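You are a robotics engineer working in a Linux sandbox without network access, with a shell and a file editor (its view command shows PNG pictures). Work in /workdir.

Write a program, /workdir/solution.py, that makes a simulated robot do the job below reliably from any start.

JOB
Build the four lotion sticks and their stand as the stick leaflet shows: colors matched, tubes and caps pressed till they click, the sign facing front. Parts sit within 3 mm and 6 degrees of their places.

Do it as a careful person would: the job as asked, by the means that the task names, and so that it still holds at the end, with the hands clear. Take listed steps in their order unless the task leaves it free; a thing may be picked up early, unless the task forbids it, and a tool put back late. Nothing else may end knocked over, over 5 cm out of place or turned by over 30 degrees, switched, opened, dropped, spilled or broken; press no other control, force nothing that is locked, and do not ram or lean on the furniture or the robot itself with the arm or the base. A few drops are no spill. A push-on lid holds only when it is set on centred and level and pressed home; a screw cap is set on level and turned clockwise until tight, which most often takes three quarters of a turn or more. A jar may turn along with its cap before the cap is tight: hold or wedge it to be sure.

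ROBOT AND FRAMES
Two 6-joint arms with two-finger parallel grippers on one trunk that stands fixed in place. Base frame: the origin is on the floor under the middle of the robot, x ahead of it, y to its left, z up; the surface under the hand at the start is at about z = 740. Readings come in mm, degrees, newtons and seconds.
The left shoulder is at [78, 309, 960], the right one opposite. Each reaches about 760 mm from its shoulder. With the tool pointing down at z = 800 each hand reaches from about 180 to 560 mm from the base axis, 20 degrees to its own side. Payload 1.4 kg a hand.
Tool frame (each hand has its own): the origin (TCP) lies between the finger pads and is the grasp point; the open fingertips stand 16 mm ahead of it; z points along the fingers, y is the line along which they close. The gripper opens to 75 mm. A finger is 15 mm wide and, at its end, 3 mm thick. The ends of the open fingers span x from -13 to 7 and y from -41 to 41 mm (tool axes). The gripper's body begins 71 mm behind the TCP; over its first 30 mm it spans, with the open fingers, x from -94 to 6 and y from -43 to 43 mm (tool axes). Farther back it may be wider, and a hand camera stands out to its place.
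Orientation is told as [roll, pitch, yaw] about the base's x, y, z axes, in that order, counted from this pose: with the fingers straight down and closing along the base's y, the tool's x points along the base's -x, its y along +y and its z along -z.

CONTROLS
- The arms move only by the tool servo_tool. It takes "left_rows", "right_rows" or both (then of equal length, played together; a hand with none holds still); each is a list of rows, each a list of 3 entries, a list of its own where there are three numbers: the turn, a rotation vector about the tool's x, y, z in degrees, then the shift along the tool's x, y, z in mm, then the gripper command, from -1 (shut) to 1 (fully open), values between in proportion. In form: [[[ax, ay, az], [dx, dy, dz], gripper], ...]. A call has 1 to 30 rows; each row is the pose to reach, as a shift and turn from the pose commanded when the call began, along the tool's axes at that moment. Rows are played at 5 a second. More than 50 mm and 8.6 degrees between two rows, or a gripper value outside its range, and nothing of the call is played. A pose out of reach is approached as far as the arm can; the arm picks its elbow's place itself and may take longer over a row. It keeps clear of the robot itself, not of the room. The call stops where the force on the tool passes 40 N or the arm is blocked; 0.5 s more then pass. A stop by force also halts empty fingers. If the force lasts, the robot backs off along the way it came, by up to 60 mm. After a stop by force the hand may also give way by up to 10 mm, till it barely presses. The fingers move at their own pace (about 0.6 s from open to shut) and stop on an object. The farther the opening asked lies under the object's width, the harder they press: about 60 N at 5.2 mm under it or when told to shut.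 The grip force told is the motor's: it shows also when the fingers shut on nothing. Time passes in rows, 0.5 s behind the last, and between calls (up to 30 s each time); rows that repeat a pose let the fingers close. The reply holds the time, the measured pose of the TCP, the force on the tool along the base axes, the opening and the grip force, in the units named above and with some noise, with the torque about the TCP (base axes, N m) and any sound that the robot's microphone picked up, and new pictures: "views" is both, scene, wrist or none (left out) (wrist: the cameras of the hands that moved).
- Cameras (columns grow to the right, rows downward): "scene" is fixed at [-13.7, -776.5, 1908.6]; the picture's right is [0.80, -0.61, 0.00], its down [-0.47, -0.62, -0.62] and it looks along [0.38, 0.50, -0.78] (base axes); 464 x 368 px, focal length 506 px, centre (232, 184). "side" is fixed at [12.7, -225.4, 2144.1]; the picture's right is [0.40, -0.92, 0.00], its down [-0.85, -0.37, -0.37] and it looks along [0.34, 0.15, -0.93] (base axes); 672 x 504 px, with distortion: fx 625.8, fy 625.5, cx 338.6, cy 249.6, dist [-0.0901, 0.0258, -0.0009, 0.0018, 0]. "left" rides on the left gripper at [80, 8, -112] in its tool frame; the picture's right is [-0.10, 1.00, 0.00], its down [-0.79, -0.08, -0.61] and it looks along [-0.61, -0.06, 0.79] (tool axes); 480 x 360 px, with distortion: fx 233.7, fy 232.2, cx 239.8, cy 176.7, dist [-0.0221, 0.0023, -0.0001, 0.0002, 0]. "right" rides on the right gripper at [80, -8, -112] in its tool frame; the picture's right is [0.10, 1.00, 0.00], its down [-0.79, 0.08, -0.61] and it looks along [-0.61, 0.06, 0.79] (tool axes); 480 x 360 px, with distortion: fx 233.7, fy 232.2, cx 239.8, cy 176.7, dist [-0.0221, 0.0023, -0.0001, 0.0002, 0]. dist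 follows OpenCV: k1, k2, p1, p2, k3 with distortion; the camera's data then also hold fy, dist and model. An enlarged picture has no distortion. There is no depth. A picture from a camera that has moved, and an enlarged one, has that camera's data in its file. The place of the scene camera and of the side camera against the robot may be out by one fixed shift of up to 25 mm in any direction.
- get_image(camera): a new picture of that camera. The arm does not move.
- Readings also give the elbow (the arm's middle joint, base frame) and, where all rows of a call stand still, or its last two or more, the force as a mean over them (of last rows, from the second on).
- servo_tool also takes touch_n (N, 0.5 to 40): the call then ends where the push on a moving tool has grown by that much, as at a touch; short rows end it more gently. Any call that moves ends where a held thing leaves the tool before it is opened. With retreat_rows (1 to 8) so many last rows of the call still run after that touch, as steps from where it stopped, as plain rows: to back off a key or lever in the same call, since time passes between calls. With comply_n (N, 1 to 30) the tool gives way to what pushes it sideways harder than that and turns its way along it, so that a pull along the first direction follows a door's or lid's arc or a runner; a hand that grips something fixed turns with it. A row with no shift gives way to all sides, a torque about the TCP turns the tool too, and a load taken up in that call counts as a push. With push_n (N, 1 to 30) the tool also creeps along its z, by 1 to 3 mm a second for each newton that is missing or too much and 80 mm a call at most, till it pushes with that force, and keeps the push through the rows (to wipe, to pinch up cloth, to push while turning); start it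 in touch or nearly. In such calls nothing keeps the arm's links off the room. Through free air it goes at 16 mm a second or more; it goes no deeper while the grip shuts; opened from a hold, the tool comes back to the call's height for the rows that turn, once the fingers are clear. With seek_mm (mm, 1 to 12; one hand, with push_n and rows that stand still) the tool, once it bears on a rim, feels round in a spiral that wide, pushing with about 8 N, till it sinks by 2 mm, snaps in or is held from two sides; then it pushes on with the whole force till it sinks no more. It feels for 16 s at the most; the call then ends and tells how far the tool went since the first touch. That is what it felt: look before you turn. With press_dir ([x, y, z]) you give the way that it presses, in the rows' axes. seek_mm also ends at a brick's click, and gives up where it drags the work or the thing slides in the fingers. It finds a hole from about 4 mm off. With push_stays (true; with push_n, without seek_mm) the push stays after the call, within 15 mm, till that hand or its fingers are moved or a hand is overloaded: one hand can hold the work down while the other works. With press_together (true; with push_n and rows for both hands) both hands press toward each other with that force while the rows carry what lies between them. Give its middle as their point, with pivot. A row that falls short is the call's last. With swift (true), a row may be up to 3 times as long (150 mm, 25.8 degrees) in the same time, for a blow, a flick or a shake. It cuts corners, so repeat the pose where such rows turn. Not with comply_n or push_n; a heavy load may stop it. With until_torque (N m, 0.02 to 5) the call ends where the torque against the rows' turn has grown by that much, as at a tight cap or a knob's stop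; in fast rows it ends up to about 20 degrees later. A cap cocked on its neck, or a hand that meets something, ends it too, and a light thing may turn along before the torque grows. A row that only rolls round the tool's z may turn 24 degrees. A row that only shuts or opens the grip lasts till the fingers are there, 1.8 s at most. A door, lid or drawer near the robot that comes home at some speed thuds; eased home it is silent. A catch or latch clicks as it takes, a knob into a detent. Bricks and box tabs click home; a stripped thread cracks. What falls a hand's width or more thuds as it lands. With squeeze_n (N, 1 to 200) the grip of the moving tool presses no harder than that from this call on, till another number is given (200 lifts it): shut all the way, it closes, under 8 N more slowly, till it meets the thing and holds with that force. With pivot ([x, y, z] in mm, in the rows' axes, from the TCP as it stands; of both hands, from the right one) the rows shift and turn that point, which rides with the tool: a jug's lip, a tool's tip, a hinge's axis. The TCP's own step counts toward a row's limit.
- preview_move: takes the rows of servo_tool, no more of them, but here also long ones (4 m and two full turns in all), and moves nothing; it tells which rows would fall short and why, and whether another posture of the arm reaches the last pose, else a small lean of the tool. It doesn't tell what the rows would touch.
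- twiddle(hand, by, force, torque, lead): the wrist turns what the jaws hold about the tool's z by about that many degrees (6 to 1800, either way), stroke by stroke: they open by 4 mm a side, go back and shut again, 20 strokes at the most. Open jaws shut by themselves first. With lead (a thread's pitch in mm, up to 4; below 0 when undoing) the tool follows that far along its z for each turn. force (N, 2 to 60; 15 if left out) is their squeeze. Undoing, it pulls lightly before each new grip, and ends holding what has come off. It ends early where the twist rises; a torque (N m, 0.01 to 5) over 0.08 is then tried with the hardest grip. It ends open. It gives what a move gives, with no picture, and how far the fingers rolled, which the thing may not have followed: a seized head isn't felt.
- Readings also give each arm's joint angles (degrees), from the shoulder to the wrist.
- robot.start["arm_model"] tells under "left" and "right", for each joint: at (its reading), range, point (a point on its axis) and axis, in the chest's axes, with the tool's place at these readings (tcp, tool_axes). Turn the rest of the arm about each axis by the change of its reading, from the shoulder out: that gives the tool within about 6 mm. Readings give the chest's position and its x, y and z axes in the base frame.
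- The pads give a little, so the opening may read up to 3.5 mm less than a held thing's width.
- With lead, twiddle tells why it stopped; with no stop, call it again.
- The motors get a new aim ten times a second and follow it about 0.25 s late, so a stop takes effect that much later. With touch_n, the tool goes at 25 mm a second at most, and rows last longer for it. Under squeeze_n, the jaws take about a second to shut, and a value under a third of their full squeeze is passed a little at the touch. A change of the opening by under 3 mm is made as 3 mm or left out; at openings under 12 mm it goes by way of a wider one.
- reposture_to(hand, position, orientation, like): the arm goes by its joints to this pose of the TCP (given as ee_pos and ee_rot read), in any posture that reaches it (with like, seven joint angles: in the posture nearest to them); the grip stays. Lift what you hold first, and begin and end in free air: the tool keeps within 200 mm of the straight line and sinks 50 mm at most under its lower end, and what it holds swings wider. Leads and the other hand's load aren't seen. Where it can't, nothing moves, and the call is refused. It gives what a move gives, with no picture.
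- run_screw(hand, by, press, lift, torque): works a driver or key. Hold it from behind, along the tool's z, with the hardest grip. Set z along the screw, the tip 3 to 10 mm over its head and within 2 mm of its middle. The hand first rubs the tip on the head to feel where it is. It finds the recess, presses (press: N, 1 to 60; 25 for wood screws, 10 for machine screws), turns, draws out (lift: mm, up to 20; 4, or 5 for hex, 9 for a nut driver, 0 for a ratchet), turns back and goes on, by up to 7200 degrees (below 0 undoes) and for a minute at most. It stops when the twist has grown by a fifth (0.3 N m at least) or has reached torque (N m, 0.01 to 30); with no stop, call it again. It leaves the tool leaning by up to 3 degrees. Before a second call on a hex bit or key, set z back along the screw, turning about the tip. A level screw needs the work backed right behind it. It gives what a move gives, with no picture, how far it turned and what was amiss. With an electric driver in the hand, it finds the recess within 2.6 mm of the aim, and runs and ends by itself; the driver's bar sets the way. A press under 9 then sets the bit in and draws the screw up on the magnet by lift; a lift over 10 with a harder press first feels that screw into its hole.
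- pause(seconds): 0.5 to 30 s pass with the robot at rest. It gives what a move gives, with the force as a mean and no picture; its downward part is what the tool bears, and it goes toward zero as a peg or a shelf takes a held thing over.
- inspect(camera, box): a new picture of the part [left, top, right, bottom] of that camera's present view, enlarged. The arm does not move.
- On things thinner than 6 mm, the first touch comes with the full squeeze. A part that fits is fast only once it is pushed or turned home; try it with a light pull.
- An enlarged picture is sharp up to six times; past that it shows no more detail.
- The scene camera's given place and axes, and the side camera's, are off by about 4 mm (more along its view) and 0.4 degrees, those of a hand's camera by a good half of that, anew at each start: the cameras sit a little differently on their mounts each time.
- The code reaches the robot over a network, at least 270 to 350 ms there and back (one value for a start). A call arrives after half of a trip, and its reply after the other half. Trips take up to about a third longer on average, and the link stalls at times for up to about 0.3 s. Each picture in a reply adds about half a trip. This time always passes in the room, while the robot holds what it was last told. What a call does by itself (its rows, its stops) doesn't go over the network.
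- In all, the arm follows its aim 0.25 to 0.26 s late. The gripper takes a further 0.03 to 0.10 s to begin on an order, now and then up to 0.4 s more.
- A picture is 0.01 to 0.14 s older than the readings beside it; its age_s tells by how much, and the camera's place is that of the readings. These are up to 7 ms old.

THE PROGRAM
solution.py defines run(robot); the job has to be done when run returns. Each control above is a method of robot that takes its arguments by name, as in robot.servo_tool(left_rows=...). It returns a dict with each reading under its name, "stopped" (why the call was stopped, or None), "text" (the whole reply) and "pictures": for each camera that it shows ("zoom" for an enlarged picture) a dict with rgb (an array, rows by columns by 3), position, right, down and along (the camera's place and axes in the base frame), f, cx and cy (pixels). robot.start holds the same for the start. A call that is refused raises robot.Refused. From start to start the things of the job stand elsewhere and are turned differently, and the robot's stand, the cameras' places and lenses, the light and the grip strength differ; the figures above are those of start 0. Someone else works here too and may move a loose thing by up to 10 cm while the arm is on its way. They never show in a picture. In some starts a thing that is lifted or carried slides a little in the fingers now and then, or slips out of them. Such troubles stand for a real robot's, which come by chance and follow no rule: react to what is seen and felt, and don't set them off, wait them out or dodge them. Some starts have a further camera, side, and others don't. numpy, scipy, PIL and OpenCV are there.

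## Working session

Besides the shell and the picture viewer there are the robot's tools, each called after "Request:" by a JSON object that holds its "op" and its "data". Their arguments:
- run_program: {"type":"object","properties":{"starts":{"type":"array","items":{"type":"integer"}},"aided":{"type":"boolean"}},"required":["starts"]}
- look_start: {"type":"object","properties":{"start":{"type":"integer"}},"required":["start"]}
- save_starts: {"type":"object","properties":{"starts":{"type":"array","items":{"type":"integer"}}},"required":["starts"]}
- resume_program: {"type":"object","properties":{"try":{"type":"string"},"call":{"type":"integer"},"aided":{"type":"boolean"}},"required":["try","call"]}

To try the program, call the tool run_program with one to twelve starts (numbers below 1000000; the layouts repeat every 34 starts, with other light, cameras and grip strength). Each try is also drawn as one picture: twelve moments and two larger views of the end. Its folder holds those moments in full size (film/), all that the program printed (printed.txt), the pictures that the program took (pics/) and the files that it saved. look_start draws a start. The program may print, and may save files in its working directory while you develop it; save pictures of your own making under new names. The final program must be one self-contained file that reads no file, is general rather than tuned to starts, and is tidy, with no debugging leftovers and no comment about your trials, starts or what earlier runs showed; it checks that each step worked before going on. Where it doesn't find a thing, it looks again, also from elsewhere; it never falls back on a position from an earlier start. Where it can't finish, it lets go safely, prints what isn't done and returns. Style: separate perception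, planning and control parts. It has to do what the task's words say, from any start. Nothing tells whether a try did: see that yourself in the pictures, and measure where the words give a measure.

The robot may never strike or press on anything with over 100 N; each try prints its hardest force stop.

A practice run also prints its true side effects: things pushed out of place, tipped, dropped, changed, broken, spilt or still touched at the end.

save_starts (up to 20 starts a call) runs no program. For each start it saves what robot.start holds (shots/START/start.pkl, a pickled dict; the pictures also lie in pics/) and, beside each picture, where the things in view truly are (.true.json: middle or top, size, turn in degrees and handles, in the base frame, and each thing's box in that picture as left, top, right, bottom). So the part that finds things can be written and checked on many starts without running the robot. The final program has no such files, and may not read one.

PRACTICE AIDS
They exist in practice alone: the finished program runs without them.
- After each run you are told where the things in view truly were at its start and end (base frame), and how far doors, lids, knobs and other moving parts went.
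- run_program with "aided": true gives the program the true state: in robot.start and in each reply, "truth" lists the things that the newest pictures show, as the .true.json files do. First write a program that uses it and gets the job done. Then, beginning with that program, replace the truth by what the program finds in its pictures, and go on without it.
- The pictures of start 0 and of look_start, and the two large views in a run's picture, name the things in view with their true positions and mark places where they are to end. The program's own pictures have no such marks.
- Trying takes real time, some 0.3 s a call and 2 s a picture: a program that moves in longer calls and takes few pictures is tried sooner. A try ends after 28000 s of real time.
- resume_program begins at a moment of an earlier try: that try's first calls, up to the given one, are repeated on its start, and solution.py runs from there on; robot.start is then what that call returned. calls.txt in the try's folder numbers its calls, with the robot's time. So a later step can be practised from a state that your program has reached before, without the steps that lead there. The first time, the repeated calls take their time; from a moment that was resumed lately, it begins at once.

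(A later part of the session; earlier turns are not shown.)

```bash
cd /workdir && echo 76; awk '/===== second post/{f=1} /===== sign/{f=0} f' runs/050_start76/dev.txt | grep -v "   fit" | awk '/^\[7[67][0-9] /||/^\[80[0-9] /||/^\[81[01] /||/=====/||/PLACED/' | cut -c1-190 | head -48; echo 77; awk '/===== second post/{f=1} /===== sign/{f=0} f' runs/050_start77/dev.txt | awk '/^\[69[5-9] /||/^\[7[012][0-9] /||/=====/' | cut -c1-190 | grep -v "(1) seen" | head -50
```

```text
76
[661 992s] ===== second post left tilt 30 headings 4 -89
[723 1078s] PLACED False second post on stand [100.3  35.1  10.5] lean 0.1 yaw -89.2 lands 4 dips 2 cpu 159
[723 1078s] ===== second post right tilt 8 headings 92 1
[761 1138s] aim second post 22 [-1.  -0.6 21.2] [-0.2  0.1 -0.5] grasp [ 17.   -0.3 140.1] F [1.3 1.3 0.8]
[762 1142s]   R n=8 [0.5 0.1 0.2] err [ 0.7 -0.7  0.4] at [ 326.3 -122.   916.3] F [0.1 0.6 1.8] w 15.2 32.2 
[764 1142s] aim second post 22 [-0.4 -0.8 22.2] [-0.2  0.1 -0.3] grasp [ 17.1  -0.3 139.9] F [0.1 0.6 1.8]
[765 1146s]   R n=5 [-0.  -0.  -6.7] err [ 0.   0.  -0.2] at [ 326.  -121.4  909.6] F [0.4 0.4 1.3] w 15.2 31.6 
[767 1146s] dip second post 22 [-0.1 -0.6 15.3] [-0.2  0.  -0.4] grasp [ 16.9  -0.3 139.9] F [0.4 0.4 1.3]
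[768 1150s]   R n=5 [  0.    0.  -13.2] err [ 0.4 -0.4  2.6] at [ 326.6 -121.7  898.9] F [1.5 1.3 9.7] w 15.2 31.5 
[770 1150s] lower second post 22 [1.3 0.5 5. ] [ 0.2 -0.4 -0.3] grasp [ 16.9  -0.3 139.8] F [1.5 1.3 9.7]
[771 1154s]   R n=7 [-0.9 -0.4  0. ] push_n=4 comply_n=2 err [0.8 0.6 0.3] at [ 326.6 -121.1  899.5] F [-0.2 -0.2  6.2] w 15.2 31.5 
[773 1154s] press second post 22 [1.3 0.6 5.4] [ 0.3 -0.5 -0.4] grasp [ 16.9  -0.4 139.6] F [-0.2 -0.2  6.2]
[774 1158s]   R n=7 [-0.9 -0.4  0. ] push_n=6 comply_n=2 err [0.4 0.5 0. ] at [ 326.1 -121.2  899.5] F [2.9 1.6 7.6] w 15.2 31.3 
[776 1158s] press second post 22 [1.3 0.6 5.6] [ 0.4 -0.6 -0.6] grasp [ 16.8  -0.4 139.5] F [2.9 1.6 7.6]
[777 1162s]   R n=7 [-0.9 -0.4  0. ] push_n=9 comply_n=2 err [ 0.6  0.3 -0.3] at [ 325.8 -121.4  899.1] F [1.5 1.  8.9] w 15.2 32.2 
[779 1162s] press second post 22 [1.4 0.7 5.1] [ 0.5 -0.8 -0.7] grasp [ 16.9  -0.4 139.7] F [1.5 1.  8.9]
[779 1162s] TROUBLE the second post doesn't go home ['place', 'g', 'assemble', 'fit', 'press']
[782 1169s] ===== second post right tilt 10 headings 3 4
[800 1199s]   R n=4 [  1.7  -0.6 -10.6] err [-0.3 -0.2  4.3] at [ 325.8 -121.4  899.7] F [-1.8 -0.4 12.9] w 15.5 31.6 
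[802 1199s] lower second post 22 [0.4 0.8 5.4] [ 0.2 -0.1  0.1] grasp [ 16.8  -0.5 139.6] F [-1.8 -0.4 12.9]
[803 1204s]   R n=7 [-0.3 -0.5  0. ] push_n=4 comply_n=2 err [0.5 0.2 0.6] at [ 326.4 -121.4  900.1] F [-0.2 -0.2  5.1] w 15.5 31.8 
[805 1204s] press second post 22 [0.3 1.1 5.4] [0.4 0.  0.1] grasp [ 17.   -0.4 139.8] F [-0.2 -0.2  5.1]
[806 1208s]   R n=7 [-0.2 -0.7  0. ] push_n=6 comply_n=2 err [ 0.2  0.4 -0.2] at [ 326.4 -121.6  899.4] F [-0.8 -0.8  6.6] w 15.5 31.8 
[808 1208s] press second post 22 [0.3 1.  5.5] [ 0.5 -0.   0.1] grasp [ 17.   -0.3 139.5] F [-0.8 -0.8  6.6]
[809 1212s]   R n=7 [-0.2 -0.7  0. ] push_n=9 comply_n=2 err [ 0.2  0.5 -0.4] at [ 326.4 -121.7  899. ] F [ 3.2  2.  11.7] w 15.5 32.0 
[811 1212s] press second post 22 [0.3 1.3 5.1] [ 0.6 -0.   0.1] grasp [ 17.1  -0.2 139.6] F [ 3.2  2.  11.7]
[811 1212s] TROUBLE the second post doesn't go home ['place', 'g', 'assemble', 'fit', 'press']
[814 1218s] ===== second post right tilt 9 headings 4 3
[852 1272s] PLACED True second post on stand [100.4  35.    9.8] lean 0.1 yaw -179.1 lands 11 dips 3 cpu 201
77
[696 1048s] ===== second post left tilt 22 headings 18 -90
[698 1055s]   R n=14 [ -16.4 -258.1   81.7] err [ 1.4 -0.2 -2.7] at [ 290.4 -347.3  998.6] F [-2.   0.2 -1.5] w 74.8 0.0 
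[700 1059s]   L n=14 [278.6 288.9  -1.1] err [-0.6  5.   2. ] at [586.7 370.6 914.9] F [9.9 1.7 1. ] w 38.2 0.0 
[702 1061s]   L n=3 [ 11.3   1.7 -25.6] err [-1.  -0.9  1.9] at [596.6 371.  893.7] F [-8.1 -0.2 -1. ] w 38.2 0.2 
[704 1063s]   L n=2 [  9.    4.1 -17.9] err [ 0.4 -0.5 -0.5] at [605.4 373.9 876.4] F [-9.  -1.3 -0.4] w 38.2 0.1 
[705 1064s]   L n=1 [ 1.8  1.1 -4.7] err [ 0.1 -0.4  0.4] at [607.3 374.6 872. ] F [-1.2  0.3  1.1] w 38.2 0.2 
[706 1067s]   L n=2 [0. 0. 0.] squeeze_n=12 err [ 0.1  0.  -3.1] at [607.4 374.5 868.9] F [-2.6 -1.9 -0.2] w 19.2 10.2 
[706 1067s] TROUBLE the fingers missed the second post ['place', 'g', 'assemble', 'g', 'take']
[707 1068s]   L n=2 [0. 0. 0.] squeeze_n=200 err [0.3 0.  0.8] at [607.7 374.5 869.7] F [-3.1 -0.8 -1.1] w 34.2 0.2 
[708 1071s]   L n=9 [-20.6  -2.9  69.8] err [ 1.  -1.1 -4.4] at [588.8 370.9 934.6] F [ 0.5  0.4 -2.1] w 34.2 0.0 
[708 1071s] SAVED recover708 after call 708
[708 1071s] ===== second post left tilt 30 headings 16 -90
[710 1073s]   L n=3 [ -3.8  -2.5 -22.5] err [-2.8 -0.2  0.2] at [582.2 368.6 909. ] F [8.3 1.3 0.8] w 38.2 0.0 
[712 1075s]   L n=3 [ 13.8   4.4 -18.3] err [0.1 0.2 3.4] at [596.1 373.  893.4] F [-6.  -1.  -0.7] w 38.2 0.0 
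[714 1077s]   L n=2 [  6.8   3.5 -18.1] err [-0.2  0.9  1. ] at [603.  376.4 877.2] F [-5.8 -0.4 -0.1] w 38.2 0.0 
[715 1078s]   L n=1 [ 3.2 -0.3 -6.1] err [-0.1 -0.1  0.2] at [606.  376.  871.2] F [-5.  -0.5 -0.5] w 38.2 0.1 
[716 1081s]   L n=2 [0. 0. 0.] squeeze_n=12 err [ 2.  -0.6  0. ] at [608.  375.5 871.1] F [ 1.8 -0.4  2.2] w 18.5 13.3 
[716 1081s] TROUBLE the fingers missed the second post ['place', 'g', 'assemble', 'g', 'take']
[717 1082s]   L n=2 [0. 0. 0.] squeeze_n=200 err [-0.2  0.  -0.3] at [607.8 375.5 870.8] F [1.3 0.4 1.2] w 33.5 0.1 
[718 1085s]   L n=9 [-0.9 -0.1 70. ] err [1.9 1.9 0.4] at [609.6 377.7 940.5] F [-6.7 -1.7 -1.1] w 33.5 0.1 
[718 1085s] SAVED recover718 after call 718
[718 1085s] ===== second post left tilt 30 headings 13 -90
[720 1087s]   L n=2 [-24.7  -6.9 -30.8] err [-3.6 -1.  -4.9] at [580.5 370.1 905.1] F [6.2 1.8 0.2] w 38.5 0.1 
[722 1089s]   L n=3 [ 20.9   3.9 -17.4] err [0.9 0.8 3.5] at [601.9 374.8 893.1] F [-6.6 -0.9 -0.2] w 38.5 0.0 
[724 1091s]   L n=2 [  6.9   2.7 -17.9] err [-0.7 -0.4  1.4] at [608.2 376.1 877.4] F [-6.7 -1.3  0. ] w 38.5 0.0 
[725 1092s]   L n=1 [ 3.7  0.9 -6.3] err [-0.2 -0.6  0.6] at [611.6 376.4 871.6] F [-7.4 -2.  -0.3] w 38.5 0.0 
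[726 1095s]   L n=2 [0. 0. 0.] squeeze_n=12 err [ 4.  -0.5  0.2] at [615.7 375.9 871.4] F [-3.4 -0.4 -0.2] w 17.0 10.3 
[727 1096s]   L n=2 [0. 0. 0.] squeeze_n=40.0 err [0.1 0.2 0.1] at [615.8 376.1 871.5] F [-6.2 -1.3 -0.1] w 16.8 35.7 
[728 1099s]   L n=7 [-0.5 -0.1 40. ] err [-6.8 -0.4 -9.5] at [608.7 375.9 901.9] F [-0.6 -0.2 -6. ] w 15.8 31.4 
[729 1100s]   L n=2 [0. 0. 0.] squeeze_n=40 err [-0.1  0.1  0.1] at [608.6 376.  902. ] F [-0.8 -0.7 -6.2] w 15.8 32.2 
[769 1163s] ===== second post right tilt 8 headings 87 -1
```

```bash
cd /workdir && grep -h "post\|Pos" runs/050_start77/dev.txt | sed -n '1,16p' | cut -c1-170; grep -h "^\[\(701\|703\|711\|713\|721\|723\) " runs/050_start77/dev.txt | cut -c1-170;  grep -h "===== first post" runs/050_start77/dev.txt; echo; awk '/===== second post right/{f=1} f' runs/050_start76/dev.txt | head -42 | cut -c1-180 | tail -32
```

```text
[25 18s]   fit33 fPos:0.78 (1) seen 1.00 [-0.2 -0.4  0.   0.  -0.   0.2] [ 2.9  1.6 -0.3 -0.  -0.  -8.6]
[25 18s]   fit34 fPos:0.78 (1) seen 1.00 [-0.2 -0.3  0.   0.  -0.   0.2] [ 2.4 -0.7 -0.3 -0.  -0.  -8.6]
[25 18s]   fit35 fPos:0.78 (1) seen 1.00 [-0.4  0.4  0.  -0.  -0.  -0.2] [ 2.7  0.6 -0.3 -0.  -0.   5.9]
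[25 18s]   fit36 fPos:0.68 (1) seen 1.00 [ 0.8 -1.4 -0.2 -0.   0.1  0.5] [ -4.1   2.6   1.4   0.    0.  -16.9]
[25 18s]   fit37 fPos:0.78 (1) seen 1.00 [-0.5  1.2  0.  -0.  -0.  -0.6] [ 2.7 -0.7 -0.4 -0.  -0.  20.4]
[26 18s]   fit38 fPos:0.74 (1) seen 0.89 [-0.1  0.2  0.1 -0.  -0.  -0. ] [ 0.8 -0.1 -0.4  0.  -0.  -0.4]
[26 18s] slot first post True -99
[26 18s] find first post True [592.4 274.7 745. ] 0
[27 18s]   fit39 sPos:0.66 (1) seen 0.61 [-0.3  0.  -0.  -0.  -0.  -0. ] [3.6 1.8 0.  0.  0.  1.2]
[27 18s]   fit40 sPos:0.66 (1) seen 0.61 [-0.3  0.  -0.  -0.  -0.  -0. ] [3.4 1.2 0.  0.  0.  1.2]
[27 18s]   fit41 sPos:0.80 (1) seen 0.40 [-0.1  0.4 -0.  -0.  -0.  -0.1] [ 0.3 -1.  -0.   0.   0.   6. ]
[27 18s]   fit42 sPos:0.74 (1) seen 0.39 [-0.3  0.1 -0.  -0.  -0.  -0.1] [3.8 0.8 0.  0.  0.  3.5]
[27 18s]   fit43 sPos:0.75 (1) seen 0.39 [-0.2  0.4 -0.  -0.  -0.  -0.1] [1.5 0.  0.  0.  0.  6.1]
[28 18s]   fit44 sPos:0.66 (1) seen 0.48 [ 0.1 -0.1  0.  -0.   0.   0. ] [-0.2 -0.   0.1  0.   0.  -0.6]
[28 18s] slot second post True -74
[28 18s] find second post True [610.4 370.3 745. ] 0
[701 1059s]   fit501 sPos:0.49 (1) seen 1.00 [ 1.6 -1.5  0.9 -0.2 -0.1  0.1] [-0.6 -0.   0.  -0.  -0.  -0.3]
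[701 1059s]   fit502 sPos:0.54 (1) seen 1.00 [-0.2 -0.3  3.  -0.  -0.1  0. ] [ 1.5  2.7 -0.5  0.  -0.  -1.5]
[703 1061s]   fit503 sPos:0.61 (1) seen 1.00 [-0.5 -0.7  1.3 -0.  -0.1  0. ] [ 2.   0.8 -0.4 -0.   0.  -0.3]
[711 1073s]   fit504 sPos:0.64 (1) seen 1.00 [-0.1  0.  -0.4 -0.2 -0.1  0. ] [ 0.   0.4  0.   0.   0.1 -2.6]
[713 1075s]   fit505 sPos:0.65 (1) seen 1.00 [ 0.5 -1.2  1.  -0.   0.   0.1] [-0.5  0.8 -0.1 -0.  -0.  -0.2]
[721 1087s]   fit506 sPos:0.75 (1) seen 1.00 [-0.4  0.   2.8 -0.  -0.   0. ] [ 6.   0.  -0.4  0.  -0.  -1.6]
[723 1089s]   fit507 sPos:0.73 (1) seen 1.00 [ 0.4 -1.2  1.3 -0.1  0.1  0.1] [ 0.3  0.8 -0.2 -0.  -0.  -1.4]
[652 986s] ===== first post left tilt 22 headings -9 0

[733 1097s]   R n=2 [0. 0. 0.] squeeze_n=12 err [ 0.3 -0.1 -1. ] at [ 328.8 -123.9  879.5] F [-0.7 -1.  -0.7] w 15.5 10.3 
[734 1098s]   R n=2 [0. 0. 0.] squeeze_n=40.0 err [0.  0.3 0.1] at [ 328.8 -123.6  879.6] F [ 0.7 -0.1  0.7] w 15.2 32.1 
[735 1100s]   R n=6 [ 0.2  0.2 39.8] err [ 0.3  0.4 -1.4] at [ 329.1 -123.3  918. ] F [ 0.4  0.6 -1.1] w 15.2 31.6 
[736 1101s]   R n=2 [0. 0. 0.] squeeze_n=40 err [0.  0.1 0.1] at [ 329.1 -123.2  918.1] F [ 0.8 -0.4 -1.2] w 15.2 31.6 
[737 1101s]   fit611 sPos:0.59 (1) seen 0.71 [ 0. -0.  0.  0. -0.  0.] [-0.2  0.9 -1.  -0.1  0.1 -0.1]
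[737 1101s]   fit612 sPos:0.56 (1) seen 0.73 [ 0. -0.  0. -0.  0.  0.] [ 0.1 -4.1 -2.8 -2.5 -0.1 -0. ]
[737 1101s]   fit613 sPos:0.60 (1) seen 0.75 [-0. -0. -0. -0. -0. -0.] [-0.5  5.8  0.7  2.1  0.2 -0.1]
[737 1101s]   fit614 sPos:0.52 (1) seen 0.74 [-0.1 -0.   0.  -0.  -0.  -0.1] [-0.6  7.   4.5  2.2  0.2 -0.1]
[737 1101s]   fit615 sPos:0.45 (1) seen 0.69 [ 0. -0. -0.  0. -0. -0.] [-0.1  0.4 -0.4 -0.5  0.  -0. ]
[737 1101s]   fit616 sPos:0.59 Sta:0.95 bCap:0.75 bTub:0.54 (8) seen 0.71 [ 0.2 -0.   0.3 -0.1 -0.1 -0.1] [ 0.6  0.4 -1.  -0.3 -0.  -0.2]
[737 1101s]   fit617 sPos:0.59 Sta:0.94 bCap:0.75 bTub:0.54 (6) seen 0.71 [ 0.2 -0.   0.4 -0.1 -0.1 -0.1] [ 0.6  0.3 -0.9 -0.3 -0.  -0.2]
[737 1101s] held [ 14.    0.1 126.9] [ 0.1 -0.1 -0. ] 15.2
[739 1108s]   R n=19 [-5.3  1.6 -0.1] err [-0.7 -0.2  1.9] at [ 323.9 -121.3  919.3] F [0.  0.4 0. ] w 15.2 32.1 
[740 1108s]   fit618 Sta:0.94 gDia:0.20 oDia:0.25 oTub:0.69 (8) seen 0.33 [-0.7  1.3  0.4  0.  -0.   0.2] [ 0.2 -0.6  0.1  0.   0.  -0. ]
[740 1108s]   fit619 Sta:0.94 oTub:0.69 gTub:0.65 oCap:0.75 (6) seen 0.32 [-0.7  1.3  0.3  0.  -0.1  0.2] [ 0.2 -0.5  0.1  0.   0.  -0. ]
[741 1108s]   fit620 sPos:0.55 (1) seen 0.67 [ 0. -0.  0. -0. -0.  0.] [ 0.3  0.  -0.4  0.   0.  -0. ]
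[741 1108s]   fit621 sPos:0.52 (1) seen 0.68 [ 0. -0.  0. -0. -0. -0.] [ 1.8  0.2 -1.7  0.1 -0.9 -0. ]
[741 1108s]   fit622 sPos:0.61 (1) seen 0.66 [ 0. -0.  0. -0.  0. -0.] [-0.1  0.  -0.6 -0.   0.4 -0. ]
[741 1108s]   fit623 sPos:0.52 (1) seen 0.76 [-0.1  0.1 -0.  -0.   0.  -0.1] [ 7.7  0.5  1.7  0.2 -3.3 -0. ]
[741 1108s]   fit624 sPos:0.53 (1) seen 0.64 [-0. -0. -0. -0.  0. -0.] [ 0.3  0.   0.   0.   0.2 -0. ]
[741 1108s]   fit625 sPos:0.60 Sta:0.95 bCap:0.82 bTub:0.00 (6) seen 0.65 [-0.  -0.1  0.  -0.   0.  -0. ] [-0.1 -0.1 -0.9 -0.   0.5  0. ]
[741 1108s]   fit626 sPos:0.61 Sta:0.95 bCap:0.82 oCap:0.82 (4) seen 0.65 [-0.  -0.1  0.1 -0.   0.   0. ] [-0.1 -0.  -0.9 -0.   0.5  0. ]
[741 1108s] carry second post 11 [-2.2  2.  23.8] [0.1 0.5 0.4] grasp [ 16.4   0.2 141.6] F [0.  0.4 0. ]
[743 1115s]   L n=18 [ 107.4 -306.5  -86.6] err [-1.5  2.1  0.9] at [402.9  44.5 914.7] F [-4.8  1.6 -0.3] w 74.7 0.0 
[744 1115s]   fit627 Sta:0.89 gDia:0.45 oDia:0.50 oTub:0.77 (8) seen 0.35 [ 0.7 -0.6  0.1  0.3  0.   0. ] [-0.1  0.2  0.1 -0.  -0.   0. ]
[744 1115s]   fit628 Sta:0.89 oDia:0.50 oTub:0.77 gTub:0.58 (6) seen 0.35 [ 0.8 -0.6  0.1  0.2  0.  -0. ] [-0.1  0.2  0.1 -0.  -0.   0. ]
[745 1115s]   fit629 sPos:0.64 Sta:0.91 bCap:0.91 bTub:0.69 (8) seen 0.69 [-0.   0.5  0.1  0.   0.   0.1] [-1.2 -1.3  1.2 -0.1 -0.5 -0.6]
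[746 1115s]   fit630 sPos:0.63 (1) seen 0.68 [-0.2  0.   0.1 -0.  -0.   0. ] [ 0.2  0.  -0.3  0.   0.1  0. ]
[746 1115s]   fit631 sPos:0.52 (1) seen 0.69 [-0.1  0.   0.2 -0.  -0.   0. ] [ 0.1 -0.1 -0.5  0.   0.1 -0. ]
[746 1115s]   fit632 sPos:0.53 (1) seen 0.66 [-0.1  0.   0.1 -0.  -0.   0. ] [ 0.2 -0.  -0.4  0.   0.  -0. ]
[746 1115s]   fit633 sPos:0.52 (1) seen 0.65 [-0.1  0.   0.1 -0.   0.   0. ] [ 0.1 -0.  -0.2  0.   0.   0. ]
[746 1115s]   fit634 sPos:0.51 (1) seen 0.64 [-0.  -0.   0.2 -0.  -0.  -0. ] [ 0.2 -0.  -0.5  0.  -0.   0. ]
```

```bash
cd /workdir && ls && wc -l src/*.py && cat src/60_building.py
```

```text
__pycache__
bak
dev
pics
runs
shots
solution.py
src
start0
tools
   102 src/10_geometry.py
    80 src/15_kinematics.py
   270 src/20_shapes.py
   178 src/30_vision.py
    88 src/32_search.py
   327 src/35_world.py
   165 src/40_planning.py
   251 src/42_handling.py
   150 src/50_control.py
   178 src/55_looking.py
   349 src/60_building.py
  2138 total


# ======================================================================================
# Control 3: setting a held part into its seat
# ======================================================================================

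HOVER = 2.5
PROBE = 3.5
AIM = 0.9


class Fitter:
    """Feels a part into its seat: aim by eye just above the mouth, dip a little, see whether it went in."""

    def __init__(self, scout, part, seat):
        self.scout, self.driver, self.world = scout, scout.driver, scout.world
        self.part, self.seat, self.arm, self.handling = part, seat, part.carrier, HANDLING[part.kind]
        self.bases = bases_of(self.world, part)
        self.eyes = [self.arm]

    def target(self, height=0.0):
        return shift(Z * height) @ true_seat(self.world, self.part, self.seat)

    def tool(self, height):
        return self.target(height) @ inverse(self.part.place)

    def offset(self):
        return offset(self.part, self.target())

    def foot(self, height):
        """Points of the part's foot when it is so high above its seat."""
        skin = self.part.shape.skin
        return apply(self.target(height), skin[(skin[:, 2] < 3) & (abs(skin[:, 0]) > abs(skin[:, 0]).max() - 35)])

    def look(self, touched=False):
        """Measures the part and what it goes into; returns what was seen."""
        stand = self.world.stand
        self.part.loosen(np.multiply(CARRIED, 1.0 if touched else 0.3))
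        if touched:
            stand.loosen(TOUCHED)
        for base in self.bases:
            base.put(stand.pose @ home(self.world, base), UPRIGHT if base.kind == "post" else SEATED, stand)
            base.loosen(np.multiply(ROCKED, touched))
        things = [self.part] + (self.bases or [stand])
        points = np.vstack([thing.skin for thing in [self.part] + self.bases] + [self.foot(self.handling.mouth)])
        return [thing for arm in self.eyes for thing in self.scout.look(arm, things, points, 12)]

    def carry(self):
        """Carries the part over the stand; returns what is seen from there."""
        self.driver.park(self.world.other(self.arm))
        self.driver.travel(self.arm, self.tool(self.handling.clear + 18))
        self.part.loosen(CARRIED)
        return self.scout.look(self.arm, [self.world.stand]) + self.look()

    def come(self):
        """Brings the part to just above its seat."""
        driver, stand, handling = self.driver, self.world.stand, self.handling
        if stand not in self.carry():
            if not self.scout.confirm(stand):
                stand.lose()
                raise Failed("the stand isn't where it was")
            self.carry()
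        if self.part.kind == "sign":
            self.add_eye()
        if handling.clear > handling.mouth:
            driver.line(self.arm, self.tool(handling.clear + 6), rest=1)
            self.look()
            driver.line(self.arm, self.tool(handling.mouth + 10), pace=8, rest=1)

    def add_eye(self):
        """Brings the other hand's camera to watch from the side."""
        other, mouth = self.world.other(self.arm), self.handling.mouth
        points = np.vstack([self.foot(mouth + height) for height in (-8 if self.bases else 1, 3, 12)])
        if self.scout.go_to_see(other, points, [self.part] + self.bases, points.mean(0) - self.arm.camera[:3, 3]):
            self.eyes = [other, self.arm]
            self.scout.look(other, [self.world.stand])
            self.look()

    def aim(self):
        gain = 1.0
        for landing in range(8):
            step = difference(self.tool(self.handling.mouth + HOVER), self.arm.pose)
            self.driver.land(self.arm, nudge(self.arm.pose, gain * step))
            self.look()
            beside = self.offset()[0]
            if beside < AIM * (1 + 0.1 * landing):
                break
            gain = 1.0 if beside > 2 or landing == 0 else 0.6

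    def dip(self):
        """Lowers the part a little into the mouth; False if it stays on the rim or slips off beside it."""
        depth = self.handling.mouth - PROBE
        for _ in range(2):
            self.driver.line(self.arm, shift(Z * min(depth - self.offset()[1], -1)) @ self.arm.pose, pace=1.4)
            self.look(touched=True)
            beside, above = self.offset()
            if not depth + 1 < above < self.handling.mouth - 1:
                break
        return above < depth + 1.5 and beside < 2

    def enter(self):
        for attempt in range(8):
            if attempt == (0 if self.part.kind in ("cap", "post") else 2):
                self.add_eye()
            self.aim()
            if self.dip():
                return
            self.driver.line(self.arm, shift(Z * (self.handling.mouth + 8 - self.offset()[1])) @ self.arm.pose, pace=3)
            self.look(touched=True)
        raise Failed(f"the {self.part.name} doesn't go in")

    def lower(self):
        """Guides the part down inside its seat, as far as it goes freely."""
        above, lowest = self.offset()[1], self.handling.short + 2
        while above > lowest + 5:
            self.driver.line(self.arm, self.tool(max(above - 14, lowest)), pace=3)
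            self.look(touched=True)
            before, above = above, self.offset()[1]
            if before - above < 2:
                break

    def press(self):
        """Pushes the part home, harder and harder till it clicks or is seen to be down."""
        driver, handling = self.driver, self.handling
        for force in (4, 10, 15, 20, 25, 30, 30) if handling.snaps else (4, 6, 9):
            if force > 4 or not handling.short:
                aside = 0.7 * (self.target()[:2, 3] - self.part.pose[:2, 3])
                driver.push(self.arm, force, 7, aside, **({} if handling.snaps else {"comply_n": 2}))
            if not handling.snaps:
                self.look(touched=True)
            if driver.heard_click() if handling.snaps else self.offset()[1] < 3 + 2 * handling.short:
                return
        raise Failed(f"the {self.part.name} doesn't go home")

    def fit(self):
        self.come()
        self.driver.sounds.clear()
        self.enter()
        self.lower()
        self.press()
        self.driver.relax(self.arm)


# ======================================================================================
# Control 4: the job
# ======================================================================================

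TRIES = 5
TRAY_LEEWAY = 48.0


class Builder:
    def __init__(self, driver):
        self.driver, self.world, self.scout = driver, driver.world, Scout(driver)
        self.leeway = TRAY_LEEWAY

    def approach(self, arm, thing, hold, opening):
        """Brings the open fingers to a pose in a thing's axes."""
        driver = self.driver
        driver.park(self.world.other(arm))
        driver.travel(arm, thing.pose @ hold @ shift(0, 0, -BACK_OFF), opening)
        for back in (BACK_OFF, 22):
            if back < BACK_OFF:
                driver.line(arm, thing.pose @ hold @ shift(0, 0, -back), rest=1)
            if thing not in self.scout.look(arm, [thing]):
                thing.lose()
                raise Failed(f"the {thing.name} isn't where it was")
        if not reaches(arm, thing.pose @ hold, slack=2):
            raise NoWay(f"the {thing.name} is farther away than it seemed")
        driver.line(arm, thing.pose @ hold @ shift(0, 0, -6))
        driver.line(arm, thing.pose @ hold)
        driver.settle(arm, thing.pose @ hold, 0.8)

    def drag_stand(self):
        """Slides the stand towards the work place as far as one grip takes it, bearing most of its weight."""
        driver, stand = self.driver, self.world.stand
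        self.scout.locate(stand)
        arm, pinch, path = plan_drag(self.world)
        self.approach(arm, stand, pinch, PINCH_OPENING)
        driver.push(arm, 2, 3)
        driver.grip(arm, 0, squeeze_n=200)
        pinch = inverse(stand.pose) @ arm.pose
        for leg in [path[k:k + 4] for k in range(0, len(path), 4)] + [path[-1:]]:
            if arm.opening > 20:
                driver.line(arm, *(shift(Z * 5.5) @ pose @ pinch for pose in leg), pace=10)
        driver.relax(arm)
        pose = arm.pose @ inverse(pinch)
        stand.put(standing(*pose[:2, 3], TABLE_Z, yaw_of(pose)), SLID_ALONG)
        driver.grip(arm, PINCH_OPENING - 8)
        driver.line(arm, shift(Z * 60) @ arm.pose, rest=1)
        if not self.scout.confirm(stand, [arm]):
            stand.lose()
            raise Failed("the stand didn't follow the hand")

    def take(self, part, plan):
        """Grips and lifts a part, unless the hand holds it already."""
        if plan.pick is None:
            return
        driver, arm, handling = self.driver, plan.arm, HANDLING[part.kind]
        self.approach(arm, part, plan.pick @ plan.hold, handling.width + 22)
        way, start = drawn_in(arm, part, plan.hold, self.leeway) if part.kind == "sign" else (0, None)
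        driver.grip(arm, 0, squeeze_n=12)
        if not -3.5 < arm.opening - handling.width < (20 if part.kind == "sign" else 2):
            part.loosen(NUDGED if part.carrier else SHIFTED)
            raise Failed(f"the fingers missed the {part.name}")
        part.put(arm.pose @ between_pads(inverse(arm.pose) @ part.pose @ plan.pick, plan.hold), GRIPPED, arm)
        arm.held = part
        if way:
            self.leeway -= way
            for _ in range(3):
                driver.line(arm, start, pace=5, rest=1)
                if reaches(arm, shift(Z * LIFT) @ arm.pose, slack=-5):
                    break
        driver.grip(arm, 0, squeeze_n=handling.squeeze / (2 if part.kind == "sign" else 1))
        driver.line(arm, shift(Z * LIFT) @ arm.pose, pace=8, rest=1)
        driver.grip(arm, 0, squeeze_n=handling.squeeze)
        if -3.5 < arm.opening - handling.width < 2 and self.scout.confirm(part, [arm]):
            return
        if part.kind != "sign":
            driver.line(arm, shift(-Z * LIFT) @ arm.pose, pace=8)
            driver.relax(arm)
            self.release(arm, part.pose, SHIFTED)
        raise Failed(f"the fingers took the {part.name} badly")

    def release(self, arm, pose, spread, carrier=None):
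        """Lets go of a part, which then settles at about this pose, and backs off."""
        driver, part = self.driver, arm.held
        part.put(pose, spread, carrier)
        arm.held = None
        driver.grip(arm, HANDLING[part.kind].width + 10, squeeze_n=200)
        driver.line(arm, arm.pose @ shift(0, 0, -BACK_OFF), rest=1)

    def set_aside(self, part):
        """Sets a part down on the bare table, from where it can be taken anew."""
        driver, plan = self.driver, plan_transfer(self.world, part, free_spots(self.world))
        if plan is None:
            if not part.carrier:
                part.lose()
            raise Failed(f"no hand can move the {part.name}")
        arm = plan.arm
        self.take(part, plan)
        driver.park(self.world.other(arm))
        driver.travel(arm, shift(Z * LIFT) @ plan.end @ inverse(part.place))
        part.loosen(CARRIED)
        self.scout.look(arm, [part])
        driver.line(arm, shift(Z * 8) @ plan.end @ inverse(part.place), pace=8, rest=1)
        driver.push(arm, 3, 10)
        driver.relax(arm)
        self.release(arm, standing(*part.pose[:2, 3], TABLE_Z, yaw_of(part.pose)), SHIFTED)
        if not self.scout.confirm(part, [arm]):
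            part.lose()

    def assemble(self, part, plan):
        """Takes a part, sets it into a seat and checks that it sits there."""
        scout, stand = self.scout, self.world.stand
        seat = inverse(stand.pose) @ plan.end
        self.take(part, plan)
        fitter = Fitter(scout, part, seat)
        fitter.fit()
        part.built = HANDLING[part.kind].snaps
        self.release(plan.arm, fitter.target(), SEATED, stand)
        eyes = [arm for arm in fitter.eyes if part.kind != "sign" or arm is not plan.arm]
        if scout.confirm(part, eyes, lambda: sits_right(part, stand.pose @ seat)):
            if part.kind == "post":
                scout.find_slot(plan.arm, part)
            part.built = part.kind != "post" or abs(difference(home(self.world, part), part.place)[5]) < 6
        elif not part.built:
            if not scout.confirm(part):
                part.lose()
            raise Failed(f"the {part.name} isn't in its seat")

    def place(self, part):
        """Brings a part to its place, or else makes that possible."""
        world, stand = self.world, self.world.stand
        self.scout.locate(stand)
        self.scout.locate(part)
        plan = plan_transfer(world, part, [(cost, stand.pose @ seat) for cost, seat in seats_for(world, part)])
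        if plan:
            self.assemble(part, plan)
        elif part.carrier in world.arms or at_work_place(stand):
            self.set_aside(part)
        else:
            self.drag_stand()

    def recover(self):
        """Gets both hands into free air."""
        for arm in self.world.arms:
            try:
                if not arm.held and self.driver.asked[arm.name] == 0:
                    self.driver.grip(arm, min(arm.opening + 15, WIDEST), squeeze_n=200)
                lift = raised(arm, arm.angles, min(arm.pose[2, 3] + 70, 990))
                if lift:
                    self.driver.follow(arm, lift, 10, rest=1)
                if arm.held:
                    arm.held.loosen(SLID)
                    self.scout.look(arm, [arm.held])
            except Failed as trouble:
                print(trouble)

    def persist(self, done, step):
        """Repeats a step till it is done."""
        for _ in range(TRIES):
            if done():
                break
            try:
                step()
            except (Failed, self.driver.robot.Refused) as trouble:
                print(trouble)
                self.recover()

    def empty_hands(self):
        for arm in self.world.arms:
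            self.persist(lambda: not arm.held, lambda: self.set_aside(arm.held))

    def build(self):
        """Goes through the leaflet's steps; a part that resists is tried again after the others of its kind."""
        world = self.world
        self.scout.balance_colours()
        self.scout.survey()
        self.persist(lambda: world.stand.known and at_work_place(world.stand), self.drag_stand)
        for parts in world.parts.values():
            for part in parts * 2:
                self.persist(lambda: part.built, lambda: self.place(part))
                self.empty_hands()
            if not all(part.built for part in parts):
                return

    def finish(self):
        for arm in self.world.arms:
            self.persist(lambda: is_parked(arm), lambda: self.driver.park(arm))


def between_pads(grasp, hold):
    """A part's pose in the tool's axes once the closing pads have centred and squared it."""
    planned = inverse(hold)
    pad = apply(hold, PAD)
    moved = (apply(grasp, pad) - PAD) * (1, 0, 1)
    return shift(moved) @ nudge(planned, np.r_[0, 0, 0, 0, difference(grasp, planned)[4], 0], PAD)


def run(robot):
    builder = Builder(Driver(robot))
    try:
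        builder.build()
    except (Failed, robot.Refused) as trouble:
        print(trouble)
    builder.finish()
    left = [part.name for parts in builder.world.parts.values() for part in parts if not part.built]
    print("Not done: " + ", ".join(left) if left else "All parts are in place.")
```

```bash
cd /workdir && cat src/55_looking.py src/50_control.py
```

```text
# ======================================================================================
# Control 2: looking for things
# ======================================================================================


def on_table(point, margin):
    return 150 - margin < point[0] < 700 + margin and -680 - margin < point[1] < 560 + margin


def white_balance(arm, view):
    """The gains that give the mat in front of the robot its usual colour."""
    spots = [(x, y, TABLE_Z) for x in range(190, 380, 8) for y in range(-500, 460, 8)]
    spots = apply(inverse(arm.camera), spots)
    eye = arm.mount[:3, 3]
    free = view.shows(view.pixels(spots)) & ~arm.hand[0].hides(apply(arm.mount, spots), eye, 3)
    return np.divide(MATERIALS["mat"][0], np.median(view.sample(view.pixels(spots[free])[None])[0], axis=0) + 1)


def upright_rests(thing):
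    yaws = {"stand": range(0, 360, 6), "tray": range(-120, -59, 4), "sign": range(0, 360, 6), "post": range(0, 90, 15)}
    return [standing(0, 0, TABLE_Z if thing.kind in ("stand", "tray") else TRAY_Z, yaw)
            for yaw in yaws.get(thing.kind, [0 if thing.last_seen is None else yaw_of(thing.last_seen)])]


class Scout:
    """Finds and measures things with the hands' cameras."""

    def __init__(self, driver):
        self.driver, self.world = driver, driver.world

    def look(self, arm, things, points=None, margin=10.0):
        """Measures things anew in one enlarged picture of them, or of the points; returns what was seen."""
        view = self.driver.picture(arm, np.vstack([t.skin for t in things]) if points is None else points, margin)
        seen = []
        for thing in things:
            if thing not in seen:
                seen += self.world.measure(arm, view, thing)
        return seen

    def go_to_see(self, arm, points, but=(), across=None):
        """Takes a hand to where its camera sees the points; False if there is no such place."""
        for tool in itertools.islice(vantages(self.world, arm, points, but, across), 8):
            try:
                self.driver.travel(arm, tool, WIDEST)
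                return True
            except NoWay:
                continue
        return False

    def free_arms(self, point):
        return sorted((arm for arm in self.world.arms if not arm.held), key=lambda arm: length(arm.chain.foot - point))

    def confirm(self, thing, eyes=(), test=lambda: True):
        """Whether a thing is about where it is thought to be and passes a test.

        The hands `eyes` look from where they are; if that leaves a doubt, the free ones look from elsewhere.
        """
        if thing in [seen for arm in eyes for seen in self.look(arm, [thing], margin=20)] and test():
            return True
        edgewise = thing.pose[:3, 0] if thing.kind == "sign" else None
        for arm in self.free_arms(thing.middle):
            self.driver.park(self.world.other(arm))
            if (self.go_to_see(arm, thing.skin, [thing], edgewise) and thing in self.look(arm, [thing], margin=20)
                    and test()):
                return True
        return False

    def guesses(self, arm, view, thing, allowed=on_table):
        others = [other for other in self.world.known() if other is not thing and other.kind != "tray"]
        found = search(view, arm.camera, thing.shape, thing.material, upright_rests(thing), allowed,
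                       self.world.in_the_way(arm.camera, [thing]),
                       [other.skin for other in others if other.material == thing.material])
        if thing.kind not in ("stand", "tray"):
            found = [(score, shift(Z * (self.world.floor(pose[:3, 3]) - TRAY_Z)) @ pose) for score, pose in found]
        return [(score, pose) for score, pose in found if thing.kind == "tray"
                or all(gap_between((thing.shape, pose), (other.shape, other.pose)) > -4 for other in others)]

    def best_match(self, arm, view, thing, poses, spread):
        """Puts a thing at the pose that fits a picture best, and returns that match."""
        matches = []
        for pose in poses:
            thing.put(pose, spread)
            matches.append((pose, self.world.match(arm, view, [thing])))
        thing.place, match = max(matches, key=lambda pair: pair[1].fit.support[0] * np.sqrt(pair[1].fit.seen[0]))
        return match

    def find(self, arm, view, thing, allowed=on_table):
        """Looks for a thing in a picture and checks the best guesses in enlarged ones."""
        world, tried = self.world, []
        for score, pose in self.guesses(arm, view, thing, allowed):
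            near = apply(pose, thing.shape.middle)
            if score < 0.2 or len(tried) == 3:
                break
            if any(length(near - other) < 20 for other in tried):
                continue
            tried.append(near)
            close = self.driver.picture(arm, apply(pose, thing.shape.skin), 20)
            guesses = self.guesses(arm, close, thing, lambda point, margin: length((point - near)[:2]) < 30 + margin)
            match = self.best_match(arm, close, thing, [pose] + [guess for _, guess in guesses[:4]], SPOTTED)
            if match.fit.support[0] > 0.6 and match.fit.seen[0] > 0.6:
                if thing.kind == "tray":
                    pose = nudge(thing.pose, match.fit.values[6:])
                    pose = arm.camera @ inverse(nudge(arm.camera, match.fit.values[:6])) @ pose
                    thing.place = standing(*pose[:2, 3], TABLE_Z, yaw_of(pose))
                else:
                    world.accept(match)
                if thing.kind != "post" or self.find_slot(arm, thing):
                    return True
            thing.place = None
        return False

    def find_slot(self, arm, post):
        """Turns a post's model so that its slot is where a picture of its top shows it; False if none does."""
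        view = self.driver.picture(arm, post.skin[post.shape.skin[:, 2] > 100], 6)
        if post not in self.world.measure(arm, view, post):
            return False
        places = [place for _, place in turned(post.place, 90)]
        shades = [slot_shade(view, inverse(arm.camera) @ pose) for _, pose in turned(post.pose, 90)]
        darkest, second = sorted(shades)[:2]
        if darkest < 0.7 * second:
            post.place = places[np.argmin(shades)]
        return darkest < 0.7 * second

    def survey(self):
        """Looks for whatever isn't known from a few high places."""
        world, driver = self.world, self.driver
        for arm, tray in zip(world.arms, world.trays):
            kinds = ("dial", "tube", "post") if arm.side > 0 else ("cap", "refill", "sign")
            wanted = [world.stand, tray] + [part for kind in kinds for part in world.parts[kind]]
            middle = 320 * arm.side - 50
            for place, heading, tilt in (((370, 90 * arm.side - 50, 1020), -15 * arm.side, 14),
                                         ((350, middle, 1030), 0, 10), ((420, middle, 1060), 0, 30),
                                         ((420, middle + 70, 1060), 0, 30), ((420, middle - 70, 1060), 0, 30)):
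                driver.travel(arm, tool_pose(place, heading, tilt))
                view = driver.picture(arm)
                if world.stand.known:
                    world.measure(arm, view, world.stand)
                for thing in wanted:
                    if not thing.known and (thing is world.stand or place[1] * arm.side > 150):
                        self.find(arm, view, thing, lambda p, m: on_table(p, m) and (
                            thing.kind != "tray" or p[1] * arm.side > 0))
                if all(thing.known for thing in wanted):
                    break
            driver.park(arm)
        for tube in world.parts["tube"]:
            if tube.known and world.trays[0].known:
                tube.place = standing(*tube.place[:3, 3], yaw_of(world.trays[0].pose))

    def balance_colours(self):
        for arm in self.world.arms:
            self.driver.travel(arm, tool_pose((300, 300 * arm.side, 1000), 0), WIDEST)
            arm.gain = white_balance(arm, self.driver.picture(arm))

    def locate(self, thing):
        """Finds a thing that isn't known: first from here, then round where it was last seen, then all over."""
        world, driver = self.world, self.driver
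        if thing.known:
            return
        hints = [] if thing.last_seen is None else [apply(thing.last_seen, thing.shape.middle)]
        if any(self.seek(arm, thing) for spot in hints for arm in self.free_arms(spot)[:1]):
            return
        for spot in hints * 2 + [(x, y) for x in (520, 300) for y in (-50, 250, -350)]:
            area = np.array([(spot[0] + x, spot[1] + y, TABLE_Z + 20)
                             for x, y in itertools.product(range(-100, 101, 50), repeat=2)])
            for arm in self.free_arms(area[12]):
                if length((arm.chain.foot - area[12])[:2]) < 720:
                    driver.park(world.other(arm))
                    if self.go_to_see(arm, area, across=area[12] - arm.camera[:3, 3]) and self.seek(arm, thing):
                        return
        raise Failed(f"the {thing.name} is nowhere to be seen")

    def seek(self, arm, thing):
        view = self.driver.picture(arm)
        if self.world.stand.known:
            self.world.measure(arm, view, self.world.stand)
        return self.find(arm, view, thing)


# ======================================================================================
# Control 1: moving the arms
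# ======================================================================================

ROW_MM, ROW_DEGREES = 42.0, 7.5
SWERVE = np.array([0.45, 0, 0, 0, 0.6, 0.8])


def downward(arm, force):
    """The options of a move that presses straight down."""
    return {"push_n": force, "press_dir": (-arm.pose[2, :3]).tolist()}


class Driver:
    """Moves the arms and takes pictures."""

    def __init__(self, robot):
        self.robot = robot
        pictures = {name: robot.get_image(camera=name)["pictures"][name] for name in ("left", "right")}
        self.world = World(robot.start, pictures)
        self.asked = {arm.name: WIDEST for arm in self.world.arms}
        self.sounds = []

    def call(self, name, **arguments):
        reply = getattr(self.robot, name)(**arguments)
        for arm in self.world.arms:
            if f"{arm.name}_ee_pos" in reply:
                arm.read(reply)
        self.sounds += [line for line in reply["text"].splitlines() if line.startswith("heard")]
        for arm in self.world.arms:
            part = arm.held
            if part and (arm.opening < HANDLING[part.kind].width / 2
                         or f"{arm.name} hand): the held thing left" in (reply.get("stopped") or "")):
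                part.lose()
                arm.held = None
                raise Failed(f"the {part.name} isn't in the fingers")
        return reply

    def heard_click(self):
        return any(word in sound for sound in self.sounds for word in ("snap", "click"))

    def rows(self, arm, readings):
        """Poses, as the arm would read them, as the argument of a move."""
        back, grip = inverse(arm.reading), 2 * self.asked[arm.name] / WIDEST - 1
        return {f"{arm.name}_rows": [[turn_of(back @ pose).tolist(), (back @ pose)[:3, 3].tolist(), grip]
                                     for pose in readings]}

    def play(self, arm, readings, **options):
        return self.call("servo_tool", **self.rows(arm, readings), **options)

    def allows(self, arm, path):
        """Whether the robot finds a path of joint angles clear of itself."""
        readings = [arm.chain.forward(angles)[0] for angles in path[::-(1 + len(path) // 30)][::-1]]
        return "would meet" not in self.robot.preview_move(**self.rows(arm, readings))["text"]

    def follow(self, arm, path, pace=ROW_MM, rest=0, **options):
        """Moves through joint angles at `pace` mm a row; False if the move was stopped."""
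        knots = np.array([arm.angles] + list(path))
        poses = [arm.chain.forward(angles)[0] for angles in knots]
        steps = [difference(b, a) for a, b in zip(poses, poses[1:])]
        cost = np.cumsum([0] + [max(length(s[:3]) / pace, length(s[3:]) / ROW_DEGREES, 1e-6) for s in steps])
        marks = np.linspace(0, cost[-1], int(cost[-1]) + 2)[1:]
        rows = [arm.chain.forward(angles)[0] for angles in np.transpose([np.interp(marks, cost, k) for k in knots.T])]
        rows += rows[-1:] * rest
        while rows:
            first, rows = rows[:29], rows[29:]
            if self.play(arm, first, **options)["stopped"]:
                return False
        return True

    def travel(self, arm, goal, opening=None):
        """Goes to a pose through free air."""
        if opening is not None:
            self.asked[arm.name] = opening
        paths = itertools.islice(routes(self.world, arm, goal, max(arm.opening, self.asked[arm.name])), 12)
        path = next((path for path in paths if self.allows(arm, path)), None)
        if path is None:
            raise NoWay(f"the {arm.name} hand has no free way to {np.round(goal[:3, 3])}")
        arrived = self.follow(arm, path, 32 if arm.held else ROW_MM, rest=1)
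        if not arrived or length(difference(goal, arm.pose)) > 25:
            raise NoWay(f"the {arm.name} hand was stopped on its way")

    def park(self, arm, first=True):
        """Takes a hand out of the way; the other one goes before it if it is shut in."""
        try:
            if not is_parked(arm):
                self.travel(arm, parking_pose(arm))
        except NoWay:
            if not first:
                raise
            self.park(self.world.other(arm), False)
            self.park(arm, False)

    def line(self, arm, *goals, pace=15.0, **options):
        """Goes straight through poses; False if the move was stopped."""
        path = [arm.angles]
        for goal in goals:
            leg = straight(arm, goal, path[-1])
            if leg is None:
                raise NoWay(f"the {arm.name} hand can't reach {np.round(goal[:3, 3])}")
            path += leg
        return self.follow(arm, path[1:], pace, **options)

    def settle(self, arm, goal, within, at=PAD):
        """Corrects what friction and sag have left of the way to a pose, as it shows at a point of the tool."""
        for _ in range(4):
            miss = apply(goal, at) - apply(arm.pose, at)
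            if length(miss[:2]) < within and abs(miss[2]) < 1.2 and length(difference(goal, arm.pose)[3:]) < 1.0:
                break
            self.line(arm, goal)

    def land(self, arm, goal, height=8.0):
        """Comes down on a pose slowly, each joint always from the same side, so that friction acts alike."""
        way = difference(shift(Z * height) @ goal, arm.pose)
        if length(way[:3]) > 25 or length(way[3:]) > 5:
            self.line(arm, shift(Z * height) @ goal, pace=8)
        end = arm.angles_for(goal, arm.angles)
        top = arm.angles_for(shift(Z * height) @ goal, arm.angles)
        if end is None or top is None:
            raise NoWay(f"the {arm.name} hand can't reach {np.round(goal[:3, 3])}")
        rows = [arm.chain.forward(end + (top - end) * down + SWERVE * aside)[0]
                for down, aside in zip((1, 1, 0.83, 0.66, 0.5, 0.33, 0.16, 0), (0.5, 1, 0.75, 0.5, 0.25, 0, 0, 0))]
        return not self.play(arm, rows)["stopped"]

    def grip(self, arm, opening, **options):
        self.asked[arm.name] = opening
        self.play(arm, [arm.reading] * 2, **options)

    def push(self, arm, force, rows, aside=(0, 0), **options):
        """Creeps down till the tool pushes with a force."""
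        self.play(arm, [shift(*aside, 0) @ arm.reading] * rows, **downward(arm, force), **options)

    def relax(self, arm):
        """Takes the strain out of the soft arm, so that it won't spring when it lets go."""
        self.push(arm, 1, 5, comply_n=1)

    def picture(self, arm, points=None, margin=8.0):
        """A picture of a hand's camera, enlarged so that it just holds the points."""
        if points is None:
            return View(self.call("get_image", camera=arm.name)["pictures"][arm.name], arm.gain)
        seen = apply(inverse(arm.camera), points)
        pixels, size = arm.lens.pixels(seen), arm.lens.size
        extra = margin * arm.lens.focal[0] / max(seen[:, 2].min(), 50)
        low, high = np.clip(pixels.min(0) - extra, 0, size), np.clip(pixels.max(0) + extra, 0, size)
        half = size / 2 * np.clip(((high - low) / size).max(), 1 / 6, 1)
        middle = np.clip((low + high) / 2, half, size - half)
        box = [int(round(value)) for value in (*(middle - half), *(middle + half))]
        return View(self.call("inspect", camera=arm.name, box=box)["pictures"]["zoom"], arm.gain)
```

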